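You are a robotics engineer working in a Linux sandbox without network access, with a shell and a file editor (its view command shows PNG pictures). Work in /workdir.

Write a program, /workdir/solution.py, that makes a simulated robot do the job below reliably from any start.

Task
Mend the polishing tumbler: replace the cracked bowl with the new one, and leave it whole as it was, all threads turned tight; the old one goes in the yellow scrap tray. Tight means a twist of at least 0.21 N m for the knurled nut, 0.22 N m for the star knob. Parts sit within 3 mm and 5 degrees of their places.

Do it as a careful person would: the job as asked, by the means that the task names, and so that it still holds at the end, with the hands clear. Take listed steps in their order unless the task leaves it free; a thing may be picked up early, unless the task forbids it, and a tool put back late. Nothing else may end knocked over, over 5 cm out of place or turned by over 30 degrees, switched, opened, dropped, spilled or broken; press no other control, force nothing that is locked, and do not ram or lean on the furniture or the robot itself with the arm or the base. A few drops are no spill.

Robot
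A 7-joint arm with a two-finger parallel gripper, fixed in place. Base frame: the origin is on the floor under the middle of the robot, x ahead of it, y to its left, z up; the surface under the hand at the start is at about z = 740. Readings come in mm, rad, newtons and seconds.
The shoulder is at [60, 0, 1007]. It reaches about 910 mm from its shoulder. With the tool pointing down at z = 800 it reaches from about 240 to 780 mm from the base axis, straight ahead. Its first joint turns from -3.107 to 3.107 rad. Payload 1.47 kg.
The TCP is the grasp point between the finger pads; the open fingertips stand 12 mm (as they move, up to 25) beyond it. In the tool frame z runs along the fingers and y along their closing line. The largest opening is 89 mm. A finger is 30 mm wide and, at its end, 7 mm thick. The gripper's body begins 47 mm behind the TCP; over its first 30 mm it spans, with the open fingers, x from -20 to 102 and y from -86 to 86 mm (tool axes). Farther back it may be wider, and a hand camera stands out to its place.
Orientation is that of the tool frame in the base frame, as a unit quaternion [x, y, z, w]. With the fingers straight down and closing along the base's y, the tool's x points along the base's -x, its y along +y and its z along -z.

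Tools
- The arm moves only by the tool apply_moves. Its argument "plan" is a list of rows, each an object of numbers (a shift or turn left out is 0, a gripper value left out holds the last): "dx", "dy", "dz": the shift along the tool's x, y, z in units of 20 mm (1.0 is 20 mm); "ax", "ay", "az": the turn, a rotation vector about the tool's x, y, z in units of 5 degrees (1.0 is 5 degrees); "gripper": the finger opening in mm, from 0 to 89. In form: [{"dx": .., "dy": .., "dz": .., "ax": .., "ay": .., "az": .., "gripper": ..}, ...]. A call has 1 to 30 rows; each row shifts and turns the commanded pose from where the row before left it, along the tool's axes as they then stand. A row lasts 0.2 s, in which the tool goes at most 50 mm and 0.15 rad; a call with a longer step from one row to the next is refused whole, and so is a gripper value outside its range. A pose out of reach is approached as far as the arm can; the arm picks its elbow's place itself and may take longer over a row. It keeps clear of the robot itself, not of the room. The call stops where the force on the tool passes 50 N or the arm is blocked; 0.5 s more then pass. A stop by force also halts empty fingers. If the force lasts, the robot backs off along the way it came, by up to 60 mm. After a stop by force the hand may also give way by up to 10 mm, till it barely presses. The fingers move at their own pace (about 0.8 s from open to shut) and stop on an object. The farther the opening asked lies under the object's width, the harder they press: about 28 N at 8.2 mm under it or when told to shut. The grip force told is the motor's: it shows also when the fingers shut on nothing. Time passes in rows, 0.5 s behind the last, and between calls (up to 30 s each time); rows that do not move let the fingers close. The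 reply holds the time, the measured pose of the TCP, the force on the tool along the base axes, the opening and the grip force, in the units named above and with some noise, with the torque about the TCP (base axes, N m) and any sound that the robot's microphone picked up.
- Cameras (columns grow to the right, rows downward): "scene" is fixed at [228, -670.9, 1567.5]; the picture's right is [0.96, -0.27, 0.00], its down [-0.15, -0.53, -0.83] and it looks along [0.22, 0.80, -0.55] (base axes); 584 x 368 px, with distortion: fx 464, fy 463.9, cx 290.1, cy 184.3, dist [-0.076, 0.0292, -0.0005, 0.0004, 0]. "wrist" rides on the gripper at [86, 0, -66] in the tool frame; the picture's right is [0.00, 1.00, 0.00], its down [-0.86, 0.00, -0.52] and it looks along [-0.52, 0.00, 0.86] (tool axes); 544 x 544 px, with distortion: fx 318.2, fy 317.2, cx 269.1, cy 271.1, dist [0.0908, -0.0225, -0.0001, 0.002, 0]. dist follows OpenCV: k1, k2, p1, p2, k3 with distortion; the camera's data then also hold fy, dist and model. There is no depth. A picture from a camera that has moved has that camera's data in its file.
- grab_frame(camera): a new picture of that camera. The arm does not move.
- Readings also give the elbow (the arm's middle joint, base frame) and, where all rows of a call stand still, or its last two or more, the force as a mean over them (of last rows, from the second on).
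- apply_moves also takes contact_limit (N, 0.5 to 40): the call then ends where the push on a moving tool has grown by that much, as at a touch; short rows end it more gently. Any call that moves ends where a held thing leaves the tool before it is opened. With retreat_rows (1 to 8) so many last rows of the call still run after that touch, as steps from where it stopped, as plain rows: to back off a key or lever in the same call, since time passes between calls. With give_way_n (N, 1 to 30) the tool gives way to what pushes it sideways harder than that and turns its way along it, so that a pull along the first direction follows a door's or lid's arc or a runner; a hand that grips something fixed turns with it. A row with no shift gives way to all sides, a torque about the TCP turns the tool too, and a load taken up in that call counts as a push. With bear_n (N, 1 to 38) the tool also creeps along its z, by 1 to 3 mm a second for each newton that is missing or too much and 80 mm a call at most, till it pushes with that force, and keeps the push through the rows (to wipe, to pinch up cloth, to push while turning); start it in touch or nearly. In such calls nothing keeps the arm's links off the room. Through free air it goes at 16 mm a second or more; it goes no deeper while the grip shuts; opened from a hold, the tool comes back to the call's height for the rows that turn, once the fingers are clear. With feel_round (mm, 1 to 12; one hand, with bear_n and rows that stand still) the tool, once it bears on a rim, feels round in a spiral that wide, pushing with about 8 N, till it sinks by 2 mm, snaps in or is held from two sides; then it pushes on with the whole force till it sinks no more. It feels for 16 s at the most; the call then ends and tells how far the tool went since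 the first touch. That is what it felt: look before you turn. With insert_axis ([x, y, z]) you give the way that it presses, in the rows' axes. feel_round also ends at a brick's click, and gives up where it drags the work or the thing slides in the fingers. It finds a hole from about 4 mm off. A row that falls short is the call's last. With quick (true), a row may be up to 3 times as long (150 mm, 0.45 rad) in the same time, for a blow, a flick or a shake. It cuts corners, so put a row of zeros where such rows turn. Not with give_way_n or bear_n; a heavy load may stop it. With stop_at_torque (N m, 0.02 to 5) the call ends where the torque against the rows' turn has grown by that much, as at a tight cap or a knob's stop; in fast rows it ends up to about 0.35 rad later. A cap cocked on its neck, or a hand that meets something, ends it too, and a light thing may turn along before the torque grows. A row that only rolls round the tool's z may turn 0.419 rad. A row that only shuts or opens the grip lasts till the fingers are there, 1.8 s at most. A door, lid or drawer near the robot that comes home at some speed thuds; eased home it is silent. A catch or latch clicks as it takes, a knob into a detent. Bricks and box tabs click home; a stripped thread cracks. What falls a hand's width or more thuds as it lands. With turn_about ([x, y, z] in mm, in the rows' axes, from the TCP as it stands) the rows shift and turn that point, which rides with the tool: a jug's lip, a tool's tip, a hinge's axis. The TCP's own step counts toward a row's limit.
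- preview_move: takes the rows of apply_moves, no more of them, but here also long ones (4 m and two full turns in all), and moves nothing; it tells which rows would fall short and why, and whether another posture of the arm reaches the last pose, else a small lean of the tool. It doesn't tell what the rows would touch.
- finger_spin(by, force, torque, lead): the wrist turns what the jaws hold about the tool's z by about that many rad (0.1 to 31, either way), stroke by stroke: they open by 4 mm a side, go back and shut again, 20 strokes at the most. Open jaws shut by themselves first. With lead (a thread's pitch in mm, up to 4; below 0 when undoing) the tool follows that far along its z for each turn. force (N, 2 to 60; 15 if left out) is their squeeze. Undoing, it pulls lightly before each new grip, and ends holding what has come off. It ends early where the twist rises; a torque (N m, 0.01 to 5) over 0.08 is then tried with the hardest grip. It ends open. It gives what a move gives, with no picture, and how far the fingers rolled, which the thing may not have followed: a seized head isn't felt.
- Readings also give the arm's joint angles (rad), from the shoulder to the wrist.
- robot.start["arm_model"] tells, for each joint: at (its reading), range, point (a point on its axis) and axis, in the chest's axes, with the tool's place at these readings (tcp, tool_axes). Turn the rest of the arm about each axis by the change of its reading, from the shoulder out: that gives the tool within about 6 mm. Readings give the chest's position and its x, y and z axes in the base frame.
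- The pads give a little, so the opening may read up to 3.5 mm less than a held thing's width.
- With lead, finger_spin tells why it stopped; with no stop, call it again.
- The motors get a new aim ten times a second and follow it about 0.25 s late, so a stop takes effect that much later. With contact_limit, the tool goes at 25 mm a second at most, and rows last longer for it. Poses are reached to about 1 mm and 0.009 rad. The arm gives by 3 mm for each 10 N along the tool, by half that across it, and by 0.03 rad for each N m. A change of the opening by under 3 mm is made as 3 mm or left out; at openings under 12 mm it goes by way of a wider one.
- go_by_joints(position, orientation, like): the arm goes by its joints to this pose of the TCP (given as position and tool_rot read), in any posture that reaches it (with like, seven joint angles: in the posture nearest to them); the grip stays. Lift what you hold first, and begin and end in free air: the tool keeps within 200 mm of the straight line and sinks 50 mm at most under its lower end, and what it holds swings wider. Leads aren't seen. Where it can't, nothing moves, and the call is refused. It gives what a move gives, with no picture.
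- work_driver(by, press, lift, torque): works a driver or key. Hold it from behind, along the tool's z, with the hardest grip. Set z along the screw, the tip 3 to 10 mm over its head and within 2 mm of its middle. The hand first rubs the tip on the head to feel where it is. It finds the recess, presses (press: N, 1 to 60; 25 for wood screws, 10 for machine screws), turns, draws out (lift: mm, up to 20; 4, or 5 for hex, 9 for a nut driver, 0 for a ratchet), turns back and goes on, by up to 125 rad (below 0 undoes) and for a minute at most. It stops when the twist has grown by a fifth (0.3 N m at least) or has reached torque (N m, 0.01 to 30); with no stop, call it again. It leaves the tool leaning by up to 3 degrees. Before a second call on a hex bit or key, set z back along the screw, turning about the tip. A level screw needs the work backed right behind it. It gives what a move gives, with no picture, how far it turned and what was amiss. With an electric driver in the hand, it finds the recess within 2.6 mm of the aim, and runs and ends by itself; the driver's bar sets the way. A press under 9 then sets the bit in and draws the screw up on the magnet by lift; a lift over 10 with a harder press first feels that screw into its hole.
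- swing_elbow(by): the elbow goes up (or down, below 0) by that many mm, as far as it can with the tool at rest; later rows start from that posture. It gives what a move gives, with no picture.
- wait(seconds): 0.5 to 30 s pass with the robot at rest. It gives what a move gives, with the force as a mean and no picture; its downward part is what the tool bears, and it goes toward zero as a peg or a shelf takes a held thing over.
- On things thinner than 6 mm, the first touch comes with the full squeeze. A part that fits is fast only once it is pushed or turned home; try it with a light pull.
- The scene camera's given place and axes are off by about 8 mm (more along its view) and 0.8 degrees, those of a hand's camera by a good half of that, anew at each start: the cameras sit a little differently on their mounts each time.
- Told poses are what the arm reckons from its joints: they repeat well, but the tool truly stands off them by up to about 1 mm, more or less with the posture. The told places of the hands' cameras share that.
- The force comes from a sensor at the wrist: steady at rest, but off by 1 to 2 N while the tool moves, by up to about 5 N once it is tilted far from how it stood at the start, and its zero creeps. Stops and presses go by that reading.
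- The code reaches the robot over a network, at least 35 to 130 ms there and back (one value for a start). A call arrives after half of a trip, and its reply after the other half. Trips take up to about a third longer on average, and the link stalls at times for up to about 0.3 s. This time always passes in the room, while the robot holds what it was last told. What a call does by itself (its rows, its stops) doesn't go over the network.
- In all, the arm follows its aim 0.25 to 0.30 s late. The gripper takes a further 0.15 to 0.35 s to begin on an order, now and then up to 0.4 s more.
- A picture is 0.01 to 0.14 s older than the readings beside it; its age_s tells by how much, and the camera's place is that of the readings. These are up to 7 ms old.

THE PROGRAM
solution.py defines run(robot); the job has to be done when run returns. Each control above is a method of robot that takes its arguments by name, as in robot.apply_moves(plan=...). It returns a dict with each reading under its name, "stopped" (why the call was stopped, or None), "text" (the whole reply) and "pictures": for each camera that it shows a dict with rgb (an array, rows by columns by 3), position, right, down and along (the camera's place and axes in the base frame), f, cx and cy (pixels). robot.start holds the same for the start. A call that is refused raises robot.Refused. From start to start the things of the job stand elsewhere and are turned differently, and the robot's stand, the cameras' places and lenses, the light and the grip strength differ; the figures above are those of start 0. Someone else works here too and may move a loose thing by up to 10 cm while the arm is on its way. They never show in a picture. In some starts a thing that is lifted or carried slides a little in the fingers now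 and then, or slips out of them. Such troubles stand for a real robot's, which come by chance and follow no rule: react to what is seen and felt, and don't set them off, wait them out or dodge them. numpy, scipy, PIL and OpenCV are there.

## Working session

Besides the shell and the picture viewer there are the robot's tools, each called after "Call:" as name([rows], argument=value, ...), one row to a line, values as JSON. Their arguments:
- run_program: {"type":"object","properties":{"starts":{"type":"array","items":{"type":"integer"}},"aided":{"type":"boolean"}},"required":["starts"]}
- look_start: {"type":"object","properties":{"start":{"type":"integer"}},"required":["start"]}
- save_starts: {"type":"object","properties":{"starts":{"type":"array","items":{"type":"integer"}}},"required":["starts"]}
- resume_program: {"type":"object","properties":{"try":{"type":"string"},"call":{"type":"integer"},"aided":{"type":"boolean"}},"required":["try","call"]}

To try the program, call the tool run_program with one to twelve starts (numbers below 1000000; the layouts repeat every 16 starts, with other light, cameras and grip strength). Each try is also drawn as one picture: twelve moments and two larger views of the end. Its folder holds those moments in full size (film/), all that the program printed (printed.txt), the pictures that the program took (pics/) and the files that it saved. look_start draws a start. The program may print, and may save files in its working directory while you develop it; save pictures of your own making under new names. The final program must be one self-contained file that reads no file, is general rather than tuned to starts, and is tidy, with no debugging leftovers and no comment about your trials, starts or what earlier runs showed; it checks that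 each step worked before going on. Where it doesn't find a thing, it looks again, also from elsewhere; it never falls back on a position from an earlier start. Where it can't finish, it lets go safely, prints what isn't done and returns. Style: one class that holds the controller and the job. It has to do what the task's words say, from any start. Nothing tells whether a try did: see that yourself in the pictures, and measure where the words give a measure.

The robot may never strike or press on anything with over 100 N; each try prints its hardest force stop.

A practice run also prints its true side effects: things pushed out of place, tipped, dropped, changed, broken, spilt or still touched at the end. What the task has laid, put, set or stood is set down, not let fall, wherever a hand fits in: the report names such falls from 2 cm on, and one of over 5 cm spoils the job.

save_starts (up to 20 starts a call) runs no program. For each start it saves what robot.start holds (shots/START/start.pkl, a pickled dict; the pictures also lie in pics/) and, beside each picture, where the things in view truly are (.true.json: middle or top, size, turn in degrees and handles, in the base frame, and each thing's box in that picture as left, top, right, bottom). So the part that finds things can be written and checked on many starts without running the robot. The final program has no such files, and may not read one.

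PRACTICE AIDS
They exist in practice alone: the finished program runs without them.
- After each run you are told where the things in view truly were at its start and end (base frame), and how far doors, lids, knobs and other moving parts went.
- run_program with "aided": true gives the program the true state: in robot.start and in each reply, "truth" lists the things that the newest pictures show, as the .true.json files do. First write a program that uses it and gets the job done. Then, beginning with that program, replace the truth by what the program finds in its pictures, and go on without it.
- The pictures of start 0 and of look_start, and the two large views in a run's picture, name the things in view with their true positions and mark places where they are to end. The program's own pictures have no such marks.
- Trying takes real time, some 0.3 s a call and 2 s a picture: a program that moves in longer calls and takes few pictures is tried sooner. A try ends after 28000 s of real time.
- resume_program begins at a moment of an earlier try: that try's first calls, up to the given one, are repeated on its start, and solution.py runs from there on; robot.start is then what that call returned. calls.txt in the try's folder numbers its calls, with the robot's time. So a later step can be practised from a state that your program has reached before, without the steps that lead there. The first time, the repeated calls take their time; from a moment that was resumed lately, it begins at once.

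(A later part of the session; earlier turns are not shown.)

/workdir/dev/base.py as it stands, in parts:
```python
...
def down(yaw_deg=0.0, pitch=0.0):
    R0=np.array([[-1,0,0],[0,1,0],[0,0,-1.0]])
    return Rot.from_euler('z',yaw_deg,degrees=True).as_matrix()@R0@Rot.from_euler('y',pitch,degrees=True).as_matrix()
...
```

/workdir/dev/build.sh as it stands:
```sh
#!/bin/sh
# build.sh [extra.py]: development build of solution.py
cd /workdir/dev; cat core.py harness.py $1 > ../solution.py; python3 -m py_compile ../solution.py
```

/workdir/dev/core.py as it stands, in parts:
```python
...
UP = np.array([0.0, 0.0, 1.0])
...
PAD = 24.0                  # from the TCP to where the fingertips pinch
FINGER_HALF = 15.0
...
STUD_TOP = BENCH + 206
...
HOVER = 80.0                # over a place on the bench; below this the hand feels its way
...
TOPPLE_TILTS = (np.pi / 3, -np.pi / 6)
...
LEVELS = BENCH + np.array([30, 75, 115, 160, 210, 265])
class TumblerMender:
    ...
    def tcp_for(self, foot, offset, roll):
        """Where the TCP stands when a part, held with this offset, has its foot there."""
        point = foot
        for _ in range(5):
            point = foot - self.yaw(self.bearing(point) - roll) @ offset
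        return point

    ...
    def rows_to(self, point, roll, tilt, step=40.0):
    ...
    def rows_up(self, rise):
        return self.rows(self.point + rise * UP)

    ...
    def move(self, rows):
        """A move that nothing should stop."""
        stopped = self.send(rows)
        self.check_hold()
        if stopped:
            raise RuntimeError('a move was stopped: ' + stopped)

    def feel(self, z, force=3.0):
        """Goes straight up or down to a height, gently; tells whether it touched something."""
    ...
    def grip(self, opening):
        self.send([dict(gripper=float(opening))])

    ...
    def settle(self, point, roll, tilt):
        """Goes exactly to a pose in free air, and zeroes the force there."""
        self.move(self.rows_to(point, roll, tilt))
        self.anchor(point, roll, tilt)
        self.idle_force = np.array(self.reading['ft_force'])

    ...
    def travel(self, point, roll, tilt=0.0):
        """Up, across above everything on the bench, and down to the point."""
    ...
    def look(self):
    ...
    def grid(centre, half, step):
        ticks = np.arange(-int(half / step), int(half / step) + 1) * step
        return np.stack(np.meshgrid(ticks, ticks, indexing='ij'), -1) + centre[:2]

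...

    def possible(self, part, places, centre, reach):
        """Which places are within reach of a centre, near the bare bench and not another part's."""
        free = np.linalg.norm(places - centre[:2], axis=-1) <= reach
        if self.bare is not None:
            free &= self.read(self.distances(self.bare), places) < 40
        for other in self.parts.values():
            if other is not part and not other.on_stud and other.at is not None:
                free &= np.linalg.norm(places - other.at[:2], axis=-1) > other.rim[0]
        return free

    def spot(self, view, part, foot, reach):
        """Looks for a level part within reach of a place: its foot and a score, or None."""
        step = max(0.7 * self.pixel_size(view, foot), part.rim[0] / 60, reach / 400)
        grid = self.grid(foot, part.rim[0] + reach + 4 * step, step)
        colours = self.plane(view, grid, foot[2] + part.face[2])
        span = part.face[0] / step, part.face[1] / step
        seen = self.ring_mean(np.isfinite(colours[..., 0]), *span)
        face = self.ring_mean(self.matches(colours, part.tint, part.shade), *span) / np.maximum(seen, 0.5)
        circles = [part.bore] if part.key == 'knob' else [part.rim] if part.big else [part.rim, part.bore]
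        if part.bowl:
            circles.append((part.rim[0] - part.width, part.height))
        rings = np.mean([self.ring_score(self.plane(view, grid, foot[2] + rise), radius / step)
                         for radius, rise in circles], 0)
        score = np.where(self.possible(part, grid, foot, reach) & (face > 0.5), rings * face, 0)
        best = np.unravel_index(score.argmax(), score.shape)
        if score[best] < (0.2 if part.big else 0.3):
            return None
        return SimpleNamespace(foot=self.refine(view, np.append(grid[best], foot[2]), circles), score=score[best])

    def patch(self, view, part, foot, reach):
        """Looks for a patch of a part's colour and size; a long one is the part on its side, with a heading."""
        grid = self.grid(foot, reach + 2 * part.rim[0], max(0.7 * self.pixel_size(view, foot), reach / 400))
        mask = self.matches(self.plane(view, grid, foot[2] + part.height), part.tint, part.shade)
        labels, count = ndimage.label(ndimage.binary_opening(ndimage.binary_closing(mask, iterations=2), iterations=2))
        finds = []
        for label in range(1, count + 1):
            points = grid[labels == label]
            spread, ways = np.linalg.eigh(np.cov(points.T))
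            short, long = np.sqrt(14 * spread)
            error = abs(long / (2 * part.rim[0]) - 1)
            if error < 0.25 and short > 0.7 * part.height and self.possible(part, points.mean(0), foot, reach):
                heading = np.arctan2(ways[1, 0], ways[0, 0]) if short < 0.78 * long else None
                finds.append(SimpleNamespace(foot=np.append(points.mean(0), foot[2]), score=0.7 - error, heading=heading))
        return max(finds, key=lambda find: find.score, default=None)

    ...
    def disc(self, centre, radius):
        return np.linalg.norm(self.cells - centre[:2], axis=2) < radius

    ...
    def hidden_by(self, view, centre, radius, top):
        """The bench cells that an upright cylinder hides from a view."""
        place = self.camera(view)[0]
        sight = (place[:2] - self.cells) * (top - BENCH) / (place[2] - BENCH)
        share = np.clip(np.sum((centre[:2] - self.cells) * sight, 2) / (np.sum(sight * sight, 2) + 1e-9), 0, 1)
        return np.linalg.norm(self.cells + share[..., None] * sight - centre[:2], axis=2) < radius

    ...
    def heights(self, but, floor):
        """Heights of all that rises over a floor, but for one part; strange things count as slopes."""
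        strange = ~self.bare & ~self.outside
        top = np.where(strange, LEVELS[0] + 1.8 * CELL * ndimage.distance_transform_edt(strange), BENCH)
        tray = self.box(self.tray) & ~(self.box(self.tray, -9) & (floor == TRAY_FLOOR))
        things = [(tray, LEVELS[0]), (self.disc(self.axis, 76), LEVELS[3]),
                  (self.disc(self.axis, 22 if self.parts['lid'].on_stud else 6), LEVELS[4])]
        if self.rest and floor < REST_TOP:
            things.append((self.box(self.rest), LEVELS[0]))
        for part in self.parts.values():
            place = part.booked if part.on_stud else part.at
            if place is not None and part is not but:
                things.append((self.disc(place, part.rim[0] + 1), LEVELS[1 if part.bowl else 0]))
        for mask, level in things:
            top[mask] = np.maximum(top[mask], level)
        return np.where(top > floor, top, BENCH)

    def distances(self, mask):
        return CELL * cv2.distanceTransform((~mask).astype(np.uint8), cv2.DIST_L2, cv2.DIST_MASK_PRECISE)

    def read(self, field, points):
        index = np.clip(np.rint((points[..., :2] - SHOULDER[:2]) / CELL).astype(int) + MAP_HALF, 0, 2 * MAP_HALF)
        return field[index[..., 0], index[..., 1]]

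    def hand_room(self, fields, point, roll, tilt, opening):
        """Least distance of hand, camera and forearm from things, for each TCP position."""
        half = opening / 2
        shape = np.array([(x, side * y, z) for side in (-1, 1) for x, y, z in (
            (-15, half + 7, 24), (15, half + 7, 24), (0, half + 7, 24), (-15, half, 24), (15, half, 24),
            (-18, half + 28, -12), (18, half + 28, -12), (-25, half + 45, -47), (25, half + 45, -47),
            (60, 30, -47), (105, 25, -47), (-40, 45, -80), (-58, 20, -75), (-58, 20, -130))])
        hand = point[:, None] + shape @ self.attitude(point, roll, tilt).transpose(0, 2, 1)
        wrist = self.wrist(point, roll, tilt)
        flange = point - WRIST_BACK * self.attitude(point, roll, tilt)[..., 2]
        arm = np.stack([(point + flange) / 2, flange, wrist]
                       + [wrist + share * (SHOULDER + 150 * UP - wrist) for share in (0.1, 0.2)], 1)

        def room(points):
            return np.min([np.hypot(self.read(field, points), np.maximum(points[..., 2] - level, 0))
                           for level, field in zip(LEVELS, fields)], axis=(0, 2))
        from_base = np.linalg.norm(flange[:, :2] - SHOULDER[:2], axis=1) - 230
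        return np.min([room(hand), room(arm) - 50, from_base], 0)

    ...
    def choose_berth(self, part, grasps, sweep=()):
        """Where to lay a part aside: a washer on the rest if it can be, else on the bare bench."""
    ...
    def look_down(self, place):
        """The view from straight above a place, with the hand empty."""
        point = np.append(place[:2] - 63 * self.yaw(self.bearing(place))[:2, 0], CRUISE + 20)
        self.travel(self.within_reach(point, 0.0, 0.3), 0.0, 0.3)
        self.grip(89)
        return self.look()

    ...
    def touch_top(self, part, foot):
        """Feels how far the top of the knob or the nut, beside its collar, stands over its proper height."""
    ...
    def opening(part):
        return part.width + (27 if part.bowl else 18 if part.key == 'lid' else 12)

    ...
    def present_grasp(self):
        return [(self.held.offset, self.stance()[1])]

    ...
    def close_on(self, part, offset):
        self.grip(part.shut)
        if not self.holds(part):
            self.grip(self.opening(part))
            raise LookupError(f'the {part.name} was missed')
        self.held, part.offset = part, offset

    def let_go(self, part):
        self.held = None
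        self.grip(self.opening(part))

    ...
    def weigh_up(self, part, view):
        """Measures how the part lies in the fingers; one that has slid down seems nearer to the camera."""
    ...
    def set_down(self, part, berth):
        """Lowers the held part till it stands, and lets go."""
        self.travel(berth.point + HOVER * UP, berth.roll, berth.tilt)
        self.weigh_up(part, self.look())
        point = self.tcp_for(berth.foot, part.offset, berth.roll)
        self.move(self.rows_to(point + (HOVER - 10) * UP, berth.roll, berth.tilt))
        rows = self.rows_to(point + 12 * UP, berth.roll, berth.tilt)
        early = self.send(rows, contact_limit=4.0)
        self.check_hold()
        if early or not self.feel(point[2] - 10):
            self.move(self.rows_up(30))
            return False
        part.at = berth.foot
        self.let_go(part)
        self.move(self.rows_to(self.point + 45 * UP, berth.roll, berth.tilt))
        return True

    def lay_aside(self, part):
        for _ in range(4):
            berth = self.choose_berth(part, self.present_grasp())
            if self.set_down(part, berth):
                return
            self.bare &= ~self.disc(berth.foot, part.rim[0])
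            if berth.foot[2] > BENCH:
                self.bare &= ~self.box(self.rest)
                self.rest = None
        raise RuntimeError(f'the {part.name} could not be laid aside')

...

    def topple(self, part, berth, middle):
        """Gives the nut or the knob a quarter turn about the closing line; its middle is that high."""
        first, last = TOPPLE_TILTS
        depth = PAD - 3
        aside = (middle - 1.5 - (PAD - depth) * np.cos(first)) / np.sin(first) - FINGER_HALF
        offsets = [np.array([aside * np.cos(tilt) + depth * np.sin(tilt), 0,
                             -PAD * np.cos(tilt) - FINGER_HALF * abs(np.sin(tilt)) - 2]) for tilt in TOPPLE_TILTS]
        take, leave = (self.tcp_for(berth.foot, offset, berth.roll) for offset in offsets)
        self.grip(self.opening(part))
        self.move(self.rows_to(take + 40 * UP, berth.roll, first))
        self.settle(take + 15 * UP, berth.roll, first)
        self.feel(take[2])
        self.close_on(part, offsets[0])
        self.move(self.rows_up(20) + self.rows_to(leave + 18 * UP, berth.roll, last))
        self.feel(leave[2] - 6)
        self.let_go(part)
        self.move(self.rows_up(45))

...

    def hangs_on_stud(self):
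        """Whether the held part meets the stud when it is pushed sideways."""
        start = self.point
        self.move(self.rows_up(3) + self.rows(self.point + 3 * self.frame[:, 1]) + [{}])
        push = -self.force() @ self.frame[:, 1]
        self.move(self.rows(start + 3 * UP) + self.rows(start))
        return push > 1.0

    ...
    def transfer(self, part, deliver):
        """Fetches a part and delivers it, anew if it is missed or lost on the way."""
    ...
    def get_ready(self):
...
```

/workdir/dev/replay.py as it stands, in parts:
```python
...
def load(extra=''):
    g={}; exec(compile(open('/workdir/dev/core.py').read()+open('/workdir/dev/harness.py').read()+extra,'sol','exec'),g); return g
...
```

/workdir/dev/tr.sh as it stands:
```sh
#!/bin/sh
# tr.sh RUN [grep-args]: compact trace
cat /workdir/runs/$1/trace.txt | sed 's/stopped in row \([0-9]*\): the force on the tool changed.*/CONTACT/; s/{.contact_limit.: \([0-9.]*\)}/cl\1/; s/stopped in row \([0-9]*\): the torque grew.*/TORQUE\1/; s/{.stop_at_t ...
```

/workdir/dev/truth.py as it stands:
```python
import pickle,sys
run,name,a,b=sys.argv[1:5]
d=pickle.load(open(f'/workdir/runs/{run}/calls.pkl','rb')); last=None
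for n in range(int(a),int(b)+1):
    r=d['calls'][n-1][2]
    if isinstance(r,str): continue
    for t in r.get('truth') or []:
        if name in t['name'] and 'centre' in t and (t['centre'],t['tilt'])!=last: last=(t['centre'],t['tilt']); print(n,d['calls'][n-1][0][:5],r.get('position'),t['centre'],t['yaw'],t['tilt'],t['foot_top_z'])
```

```bash
cd /workdir/dev; cat > /tmp/p5.py <<'EOF'
s=open('core.py').read()
def sub(a,b,n=1):
    global s
    assert s.count(a)==n,(s.count(a),a)
    s=s.replace(a,b)
def between(a,b,new):
    global s
    i=s.index(a); j=s.index(b,i); s=s[:i]+new+s[j:]
sub("(-25, half + 45, -47), (25, half + 45, -47),","(-25, half + 45, -47), (25, half + 45, -47), (0, half + 52, -47),")
sub("(self.disc(self.axis, 76), LEVELS[3])","(self.disc(self.axis, 81), LEVELS[3])")
between("    def possible(","    def spot(self",'''    def possible(self, view, part, places, centre, reach):
        """Which places are within reach of a centre, in sight, by the bare bench and not another part's."""
        free = np.linalg.norm(places - centre[:2], axis=-1) <= reach
        if self.bare is not None and centre[2] < LEVELS[0]:
            hidden = self.hidden_by(view, self.axis, 76, STUD_TOP - 48)
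            free &= self.read((self.distances(self.bare) < 40) & ~hidden, places)
        for other in self.parts.values():
            if other is not part and not other.on_stud and other.at is not None:
                free &= np.linalg.norm(places - other.at[:2], axis=-1) > other.rim[0]
        return free

''')
sub("self.possible(part, grid, foot, reach)","self.possible(view, part, grid, foot, reach)")
between("        finds = []\n        for label","        return max(finds, key=lambda find: find.score, default=None)",'''        finds = []
        for label in range(1, count + 1):
            points = grid[labels == label]
            middle, (spread, ways) = points.mean(0), np.linalg.eigh(np.cov(points.T))
            short, long = np.sqrt(14 * spread)
            error = abs(long / (2 * part.rim[0]) - 1)
            if error < 0.25 and short > 0.7 * part.height and self.possible(view, part, middle, foot, reach):
                heading = np.arctan2(ways[1, 0], ways[0, 0]) if short < 0.78 * long else None
                finds.append(SimpleNamespace(foot=np.append(middle, foot[2]), score=0.7 - error, heading=heading))
''')
sub('''        self.weigh_up(part, self.look())
        point = self.tcp_for(berth.foot''','''        if not part.fallen:
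            self.weigh_up(part, self.look())
        point = self.tcp_for(berth.foot''')
sub('''    def lay_aside(self, part):
        for _ in range(4):
            berth = self.choose_berth(part, self.present_grasp())
            if self.set_down(part, berth):
                return
''','''    def lay_aside(self, part, sweep=()):
        """Sets the held part on a free place, with room for the hand to lean by the sweep's tilts."""
        for _ in range(4):
            berth = self.choose_berth(part, self.present_grasp(), sweep)
            if self.set_down(part, berth):
                return berth
''')
between("    def topple(self","    def hangs_on_stud",'''    def topple(self, part, roll, middle):
        """Gives a loose part, whose middle is that high, a quarter turn about the fingers' closing line."""
        first, last = TOPPLE_TILTS
        aside = (middle - 2) / np.sin(first) - FINGER_HALF
        offsets = [np.array([aside * np.cos(tilt) + PAD * np.sin(tilt), 0,
                             -PAD * np.cos(tilt) - FINGER_HALF * abs(np.sin(tilt)) - 2]) for tilt in TOPPLE_TILTS]
        take, leave = (self.tcp_for(part.at, offset, roll) for offset in offsets)
        self.grip(self.opening(part))
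        self.move(self.rows_to(take + 40 * UP, roll, first))
        self.settle(take + 30 * UP, roll, first)
        self.feel(take[2])
        self.close_on(part, offsets[0])
        self.move(self.rows_up(20) + self.rows_to(leave + 18 * UP, roll, last))
        self.feel(leave[2] - 6, 2.0)
        self.let_go(part)
        self.move(self.rows_up(45))

    def set_upright(self, part):
        """Sets the held nut or knob on a free place and turns it over till it lies collar down."""
        roll = self.lay_aside(part, TOPPLE_TILTS).roll
        for _ in range(5):
            excess = self.touch_top(part, part.at)
            if abs(excess) < 2:
                part.fallen, part.heading = False, None
                return
            self.topple(part, roll, part.rim[0] if excess > 0 else (part.height + excess) / 2)
            patch = self.patch(self.look_down(part.at), part, part.at, 10)
            if not patch:
                break
            part.at = patch.foot
            self.grip(self.opening(part))
            self.travel(part.at + (part.hold + HOVER) * UP, roll)
        raise LookupError(f'the {part.name} does not lie upright')

''')
open('core.py','w').write(s)
EOF
python3 /tmp/p5.py; python3 /tmp/t.py; cat > x_rec.py <<'EOF'

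def job(m):
    m.get_ready()
    for k in ('knob','fibre','lid','nut'): m.transfer(m.parts[k], m.lay_aside)
    for k,turns in (('nut',2),('knob',1),('nut',1)):
        p=m.parts[k]
        m.transfer(p,lambda p:None)
        b=m.lay_aside(p,TOPPLE_TILTS)
        for q in range(turns): m.topple(p,b.roll,p.rim[0] if q else 6.5)
        p.fallen=True
        m.transfer(p,m.set_upright)
        m.transfer(p,m.lay_aside)
        print(k,'done',m.reading['time_s'])
EOF
./build.sh x_rec.py
```

```text
013_start2 knob61 fibre23 lid35 nut57 steel22 cushion17 old23 new21/0.00 | nut [354. 366.] -0.6 39 | knob [702. 210.] -1.5 38
013_start5 knob51 fibre23 lid40 nut41 steel22 cushion20 old23 new6/0.35 | nut [342. 414.] 1.5 18 | knob [342. 354.] 0.9 10
013_start6 knob61 fibre23 lid53 nut60 steel23 cushion22 old23 new23/0.00 | nut [402. 582.] 1.5 59 | knob [354. 498.] 0.3 61
013_start9 knob55 fibre23 lid61 nut53 steel23 cushion22 old23 new23/0.00 | nut [378. 582.] 1.5 59 | knob [342. 462.] 0.0 61
014_start16 knob59 fibre23 lid40 nut58 steel23 cushion22 old23 new23/0.00 | nut [438. 558.] 1.5 59 | knob [402. 486.] 0.6 61
014_start17 knob61 fibre23 lid61 nut60 steel23 cushion22 old23 new23/0.00 | nut [510. 510.] 1.5 59 | knob [462. 378.] 0.0 61
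014_start18 knob61 fibre23 lid32 nut58 steel22 cushion17 old23 new20/0.00 | nut [354. 366.] -0.6 35 | knob [702. 210.] -1.5 38
014_start19 knob60 fibre23 lid61 nut58 steel22 cushion19 old23 new23/0.00 | nut [306. 522.] 0.6 55 | knob [414. 534.] 1.2 60
014_start20 knob61 fibre23 lid57 nut60 steel23 cushion14 old23 new23/0.00 | nut [474. 498.] 1.2 60 | knob [450. 498.] 1.2 60
014_start21 knob52 fibre23 lid38 nut46 steel23 cushion22 old23 new7/0.35 | nut [342. 414.] 1.5 24 | knob [342. 414.] 1.5 16
014_start23 knob60 fibre23 lid33 nut54 steel23 cushion22 old23 new23/0.00 | nut [330. 582.] 1.2 58 | knob [330. 594.] 1.2 58
014_start24 knob60 fibre23 lid60 nut58 steel21 cushion10 old23 new23/0.00 | nut [402. 486.] 0.6 61 | knob [402. 486.] 0.6 61
014_start26 knob57 fibre23 lid50 nut57 steel22 cushion16 old23 new7/0.35 | nut [702. 222.] -1.5 46 | knob [702. 198.] -1.5 39
014_start27 knob58 fibre23 lid58 nut57 steel22 cushion18 old23 new0/0.49 | nut [678. 282.] -1.5 44 | knob [678. 282.] -1.5 54
014_start29 knob60 fibre22 lid61 nut58 steel22 cushion11 old23 new21/0.00 | nut [606. 210.] -1.5 54 | knob [510. 474.] -1.2 57
014_start30 knob61 fibre23 lid59 nut61 steel23 cushion22 old23 new22/0.00 | nut [594. 378.] -1.2 42 | knob [342. 582.] 1.2 60
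```

Call:
run_program(starts=[0,6], aided=true)

```text
start 0: the program ran to its end; ended at 537 s after 274 calls; force stops 0; side effects: none; picture: runs/019_start0/film.png
truly, at the start (base frame, mm): tumbler base middle [509.0, 336.0, 843.0], turned -91.0 degrees; new bowl middle [489.0, 541.0, 775.0], turned -52.0 degrees; tumbler lid middle [509.0, 336.0, 907.0], turned -91.0 degrees; red fibre washer middle [509.0, 336.0, 928.0], turned -91.0 degrees; star knob middle [509.0, 336.0, 941.0], turned -91.0 degrees; cracked bowl middle [509.0, 336.0, 860.0], turned -91.0 degrees; yellow scrap tray top [560.0, 126.0, 744.0], turned 92.0 degrees; ribbed washer rest middle [388.0, 110.0, 746.0], turned -90.0 degrees
truly, at the end (base frame, mm): tumbler base middle [509.0, 336.0, 843.0], turned -91.0 degrees; new bowl middle [541.0, 512.0, 775.0], turned -52.0 degrees; rubber cushion middle [509.0, 336.0, 875.0], turned -91.0 degrees; thick steel washer middle [509.0, 336.0, 881.0], turned -91.0 degrees; tumbler lid middle [359.0, 427.0, 758.0], turned 47.0 degrees; red fibre washer middle [387.0, 61.0, 756.0], turned -118.0 degrees; knurled nut middle [391.0, 606.0, 748.0], turned -50.0 degrees; star knob middle [355.0, 254.0, 759.0], turned -120.0 degrees; cracked bowl middle [509.0, 336.0, 860.0], turned -91.0 degrees; yellow scrap tray top [560.0, 126.0, 744.0], turned 92.0 degrees; ribbed washer rest middle [388.0, 110.0, 746.0], turned -90.0 degrees
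nut done 456.2
the star knob is not where it was; looking for it again
^^^^^^^^^^
  File "solution.py", line 1144, in g
    try: r = f(*a, **k)
             ~^^^^^^^^^
  File "solution.py", line 1049, in transfer
    self.pick_up(part)
    ~~~~~~~~~~~~^^^^^^
  File "solution.py", line 1144, in g
    try: r = f(*a, **k)
             ~^^^^^^^^^
  File "solution.py", line 869, in pick_up
    grasp = self.hover_over(part)
  File "solution.py", line 855, in hover_over
    raise RuntimeError(f'the {part.name} is out of reach')
RuntimeError: the star knob is out of reach

t 537.0 calls 274

start 6: the program ran to its end; ended at 318 s after 141 calls; force stops 0; side effects: none; picture: runs/019_start6/film.png
truly, at the start (base frame, mm): tumbler base middle [486.0, 372.0, 843.0], turned -89.0 degrees; new bowl middle [444.0, 569.0, 775.0], turned -90.0 degrees; tumbler lid middle [486.0, 372.0, 907.0], turned -89.0 degrees; red fibre washer middle [486.0, 372.0, 928.0], turned -89.0 degrees; star knob middle [486.0, 372.0, 941.0], turned -89.0 degrees; cracked bowl middle [486.0, 372.0, 860.0], turned -89.0 degrees; yellow scrap tray top [535.0, 166.0, 744.0], turned 92.0 degrees; ribbed washer rest middle [338.0, 160.0, 746.0], turned -90.0 degrees; yellow scrap tray middle [535.0, 166.0, 752.0], turned -88.0 degrees
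truly, at the end (base frame, mm): 
n.py", line 1180, in job
    for q in range(turns): m.topple(p,b.roll,p.rim[0] if q else 6.5)
                           ~~~~~~~~^^^^^^^^^^^^^^^^^^^^^^^^^^^^^^^^^
  File "solution.py", line 1144, in g
    try: r = f(*a, **k)
             ~^^^^^^^^^
  File "solution.py", line 949, in topple
    self.close_on(part, offsets[0])
    ~~~~~~~~~~~~~^^^^^^^^^^^^^^^^^^
  File "solution.py", line 754, in close_on
    raise LookupError(f'the {part.name} was missed')
LookupError: the knurled nut was missed

t 318.0 calls 141
```

```bash
cd /workdir/dev; wc -l core.py; python3 truth.py 019_start0 'new bowl' 1 274; python3 truth.py 019_start0 'knob' 90 274; ./tr.sh 019_start0 150 | sed -n '/== transfer (knob,<lambda>/,$p' | grep -v 'go_by\|^ feel\|pic$' | tail -42 | head -24; echo; python3 truth.py 019_start6 nut 112 141; ./tr.sh 019_start6 150 | grep '^  #' | tail -18
```

```text
1103 core.py
1 apply [293.9, 316.7, 1140.0] [489.0, 541.0, 775.0] -52.0 0 [740.0, 810.0]
110 apply [389.8, 605.7, 847.2] [541.0, 512.0, 775.0] -52.0 0 [740.0, 810.0]
90 apply [508.2, 335.4, 911.4] [379.0, 222.0, 750.0] -58.0 0 [740.0, 760.0]
229 apply [378.0, 222.2, 781.9] [378.0, 222.0, 765.0] -58.0 0 [755.0, 775.0]
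230 apply [353.5, 257.3, 846.8] [354.0, 257.0, 829.0] -171.0 0 [819.0, 839.0]
232 apply [354.4, 259.1, 837.9] [355.0, 259.0, 821.0] -171.0 0 [810.0, 831.0]
233 apply [354.1, 258.7, 779.4] [355.0, 259.0, 762.0] -171.0 0 [752.0, 772.0]
234 apply [354.6, 259.5, 767.2] [355.0, 259.0, 750.0] -171.0 0 [740.0, 760.0]
242 apply [339.9, 264.8, 767.8] [354.0, 258.0, 750.0] -171.0 0 [740.0, 760.0]
243 apply [371.5, 248.2, 789.1] [357.0, 257.0, 773.0] -121.0 90 [747.0, 800.0]
244 apply [371.3, 248.1, 774.7] [357.0, 257.0, 759.0] -120.0 90 [733.0, 785.0]
245 apply [371.3, 248.1, 774.7] [355.0, 254.0, 759.0] -120.0 90 [732.0, 786.0]
 spot (view,knob,[277.2,264.63,740.0],30) -> {foot=[291.41,275.98,740.0] score=0.43} 
 choose (knob,[291.41,275.98,740.0],(([0.0,0.0,-26.5],0.00),([4.17,0.0,- -> {score=11.34 foot=[291.41,275.98,740.0] point=[291.41,275.98,766.5] roll=-
  #262 apply13  t524.9 p[291.2,275.8,846.4] F[-0.9,0.1,-0.3] Tz0.0 g49.6 j7 -0.115  
 spot (view,knob,[291.41,275.98,740.0],30) -> {foot=[279.53,283.76,740.0] score=0.38} 
!! pick_up: LookupError('the star knob is not where it was')
  #264 apply1  t525.8 p[291.2,276.0,846.8] F[-0.5,0.0,-0.3] Tz0.0 g49.6 j7 -0.113  
  #265 apply12  t528.8 p[458.1,298.1,1016.2] F[-0.3,-0.1,-0.5] Tz0.0 g49.6 j7 0.049  
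  #266 apply1  t530.2 p[457.7,298.0,1016.2] F[-0.5,0.3,0.1] Tz-0.02 g88.7 j7 0.044  
 spot (view,old,[508.14,335.34,825.0],120) -> {foot=[508.27,335.35,825.0] score=0.71} 
 spot (view,knob,[508.14,335.34,931.0],5) -> None 
  #268 apply6  t532.1 p[240.3,233.7,1016.2] F[-0.6,0.0,-0.3] Tz-0.02 g88.7 j7 0.112  
  #269 apply1  t532.9 p[241.0,233.9,1016.9] F[-0.2,0.2,-0.1] Tz-0.01 g88.7 j7 0.11  
 spot (view,knob,[279.53,283.76,740.0],150) -> {foot=[222.29,254.13,740.0] score=0.72} 
 patch (view,knob,[279.53,283.76,740.0],150) -> {foot=[355.88,252.22,740.0] score=0.69 heading=2.62} 
  #271 apply2  t534.0 p[188.4,201.1,1016.6] F[-0.6,0.1,0.6] Tz-0.03 g88.7 j7 0.077  
  #272 apply1  t534.8 p[188.7,201.3,1016.8] F[-0.5,0.0,0.3] Tz-0.02 g88.7 j7 0.077  
 patch (view,knob,[222.29,254.13,740.0],25) -> None 
 search (knob) -> None 
  #274 apply1  t537.0 p[188.7,201.3,1016.7] F[-0.5,0.1,0.2] Tz-0.02 g49.6 j7 0.077  
 choose (knob,[222.29,254.13,740.0],(([0.0,0.0,-26.5],0.00),([4.17,0.0,- -> None 
!! pick_up: RuntimeError('the star knob is out of reach')
Traceback (most recent call last):
  File "solution.py",line 1165,in run
    try: job(m)

112 grab_ None [403.0, 138.0, 748.0] -157.0 0 [740.0, 756.0]
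117 apply [403.1, 137.7, 781.9] [403.0, 138.0, 763.0] -157.0 0 [755.0, 771.0]
118 apply [702.5, 89.8, 846.8] [702.0, 90.0, 828.0] -85.0 0 [820.0, 836.0]
120 apply [702.6, 90.1, 837.0] [703.0, 90.0, 818.0] -85.0 0 [810.0, 826.0]
121 apply [702.2, 90.0, 778.6] [702.0, 90.0, 760.0] -85.0 0 [751.0, 768.0]
122 apply [702.4, 90.3, 767.2] [702.0, 90.0, 748.0] -85.0 0 [740.0, 756.0]
130 apply [697.6, 74.6, 767.7] [701.0, 90.0, 748.0] -87.0 1 [740.0, 756.0]
131 apply [706.5, 109.5, 788.7] [702.0, 91.0, 773.0] -14.0 90 [755.0, 790.0]
132 apply [705.5, 108.9, 786.5] [701.0, 90.0, 770.0] -13.0 90 [753.0, 788.0]
  #124 apply2  t290.1 p[702.5,89.4,812.2] F[-0.1,0.6,0.3] Tz-0.01 g39.2 j7 -0.981  
  #125 apply1  t290.9 p[702.6,89.9,811.8] F[-0.6,0.3,0.1] Tz-0.01 g39.2 j7 -0.981  
  #126 apply9  t293.4 p[698.1,74.5,807.4] F[-1.4,2.2,-1.8] Tz-0.19 g39.2 j7 -1.731  
  #127 apply1  t294.3 p[698.2,74.2,797.2] F[-1.2,1.9,-1.6] Tz-0.16 g39.2 j7 -1.742  
  #128 go_by0  t295.1 p[697.9,74.3,797.3] F[-1.2,1.9,-2.0] Tz-0.16 g39.2 j7 -1.742  
  #129 apply1 cl3.0 t296.9 p[697.6,74.6,767.6] F[-1.1,1.7,-2.1] Tz-0.15 g39.2 j7 -1.775  
  #130 apply1  t298.3 p[697.6,74.6,767.7] F[-1.0,2.2,-1.5] Tz-0.18 g27.2 j7 -1.775  
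  #131 apply15  t302.8 p[706.5,109.5,788.7] F[0.4,-0.2,-0.2] Tz-0.05 g27.2 j7 -0.894  
  #132 apply1 cl2.0 t303.8 p[705.5,108.9,786.5] F[0.6,-0.7,0.0] Tz-0.06 g27.2 j7 -0.887 CONTACT
  #133 apply1  t306.0 p[706.6,109.6,786.5] F[0.5,-0.9,0.8] Tz-0.06 g39.7 j7 -0.89  
  #134 apply2  t307.0 p[705.9,109.7,831.8] F[0.4,-0.8,0.7] Tz-0.04 g39.7 j7 -0.927  
  #135 apply1  t307.9 p[705.9,109.7,831.5] F[0.7,-0.9,0.6] Tz-0.06 g39.7 j7 -0.927  
  #136 apply14  t311.3 p[696.5,72.0,808.5] F[-0.6,2.2,-1.3] Tz-0.1 g39.7 j7 -1.824  
  #137 apply1  t312.1 p[697.2,70.5,797.7] F[-1.3,2.0,-1.6] Tz-0.2 g39.7 j7 -1.834  
  #138 go_by0  t313.0 p[696.8,70.9,797.5] F[-1.3,2.0,-1.7] Tz-0.19 g39.7 j7 -1.834  
  #139 apply1 cl3.0 t314.8 p[696.8,70.9,767.9] F[-1.4,2.0,-1.9] Tz-0.2 g39.7 j7 -1.868  
  #140 apply1  t316.4 p[696.8,70.9,767.9] F[-1.3,2.1,-2.0] Tz-0.19 g0.0 j7 -1.868  
  #141 apply1  t318.0 p[696.8,70.9,767.9] F[-1.5,1.9,-1.8] Tz-0.22 g38.7 j7 -1.868  
```

```bash
cd /workdir/dev; python3 - <<'EOF'
import pickle
d=pickle.load(open('/workdir/runs/019_start0/calls.pkl','rb'))
for n in range(104,116):
    name,kw,r=d['calls'][n-1]
    t=[t['centre'] for t in r.get('truth') or [] if t['name']=='new bowl']
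    print(n,name[:5],r.get('time_s'),r.get('position'),r.get('ft_force'),r.get('stopped'),t,[l for l in r['text'].split('\n') if 'sound' in l or 'hear' in l])
EOF
grep -n 'choose (nut' ../runs/019_start0/trace.txt | head -2 | cut -c1-200; python3 - <<'EOF'
import pickle,glob,numpy as np
# did anything move without the hand holding it, in the earlier batches?
for f in sorted(glob.glob('/workdir/runs/01[1348]_*/calls.pkl')):
    d=pickle.load(open(f,'rb')); seen={}
    for n,(name,kw,r) in enumerate(d['calls'],1):
        if isinstance(r,str): continue
        for t in r.get('truth') or []:
            if 'centre' not in t or t['name'] not in('new bowl','tumbler base','yellow scrap tray','ribbed washer rest'): continue
            c=np.array(t['centre']); o=seen.get(t['name'])
            if o is not None and np.linalg.norm(c-o)>12 and abs(c[2]-o[2])<1 and (c[2]<776 or 'base' in t['name']): print(f.split('/')[-2],n,t['name'],o,c,r.get('position'))
            seen[t['name']]=c
EOF
```

```text
104 apply 258.0 [389.1, 608.0, 837.0] [-0.1, 0.1, -0.6] None [[489.0, 541.0, 775.0]] []
105 apply 260.9 [389.6, 607.3, 779.6] [0.0, 0.3, -0.4] None [[489.0, 541.0, 775.0]] []
106 apply 262.4 [389.8, 607.5, 766.0] [-0.1, 0.3, 0.9] stopped in row 1: the force on the tool changed by as much as was asked; the commanded pose now lies on the row's line, as far along as the tool got [[489.0, 541.0, 775.0]] []
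107 apply 263.6 [389.8, 607.4, 765.9] [-0.1, 0.0, 0.3] None [[489.0, 541.0, 775.0]] []
108 apply 264.6 [389.0, 607.4, 810.7] [-0.2, 0.2, -0.2] None [[489.0, 541.0, 775.0]] []
109 apply 265.4 [389.2, 607.8, 811.1] [-0.1, -0.2, 0.1] None [[489.0, 541.0, 775.0]] []
110 apply 268.6 [389.8, 605.7, 847.2] [-0.1, 0.4, -0.3] None [[541.0, 512.0, 775.0]] []
111 grab_ None None None None [[541.0, 512.0, 775.0]] []
112 apply 269.5 [388.6, 606.7, 837.1] [0.0, 0.1, 0.7] None [[541.0, 512.0, 775.0]] []
113 go_by 270.3 [388.6, 606.7, 837.2] [-0.2, 0.1, 0.4] None [[541.0, 512.0, 775.0]] []
114 apply 273.7 [388.6, 607.2, 767.2] [-0.4, 0.2, 0.3] None [[541.0, 512.0, 775.0]] []
115 apply 275.1 [388.7, 607.2, 767.5] [-0.3, 0.0, 0.4] None [[541.0, 512.0, 775.0]] []
156: choose (nut,arr,(([0.0, 0.0, -26.5],0.00)),arr) -> {score=57.89 foot=[390.0, 606.0, 740.0] point=[390.0, 606.0, 766.5] roll=-1.20 tilt=0.00 offset=[0.0, 0.0, -26.5]} 
169: choose (nut,[390.0, 606.0, 740.0],(([0.0, 0.0, -26.5],0.00),([4.17, 0.0, -28. -> {score=21.80 foot=[390.0, 606.0, 740.0] point=[390.0, 606.0, 766.5] roll=-1.20 tilt=0.00 offset=[0.0, 0.0, -26.5]}
```

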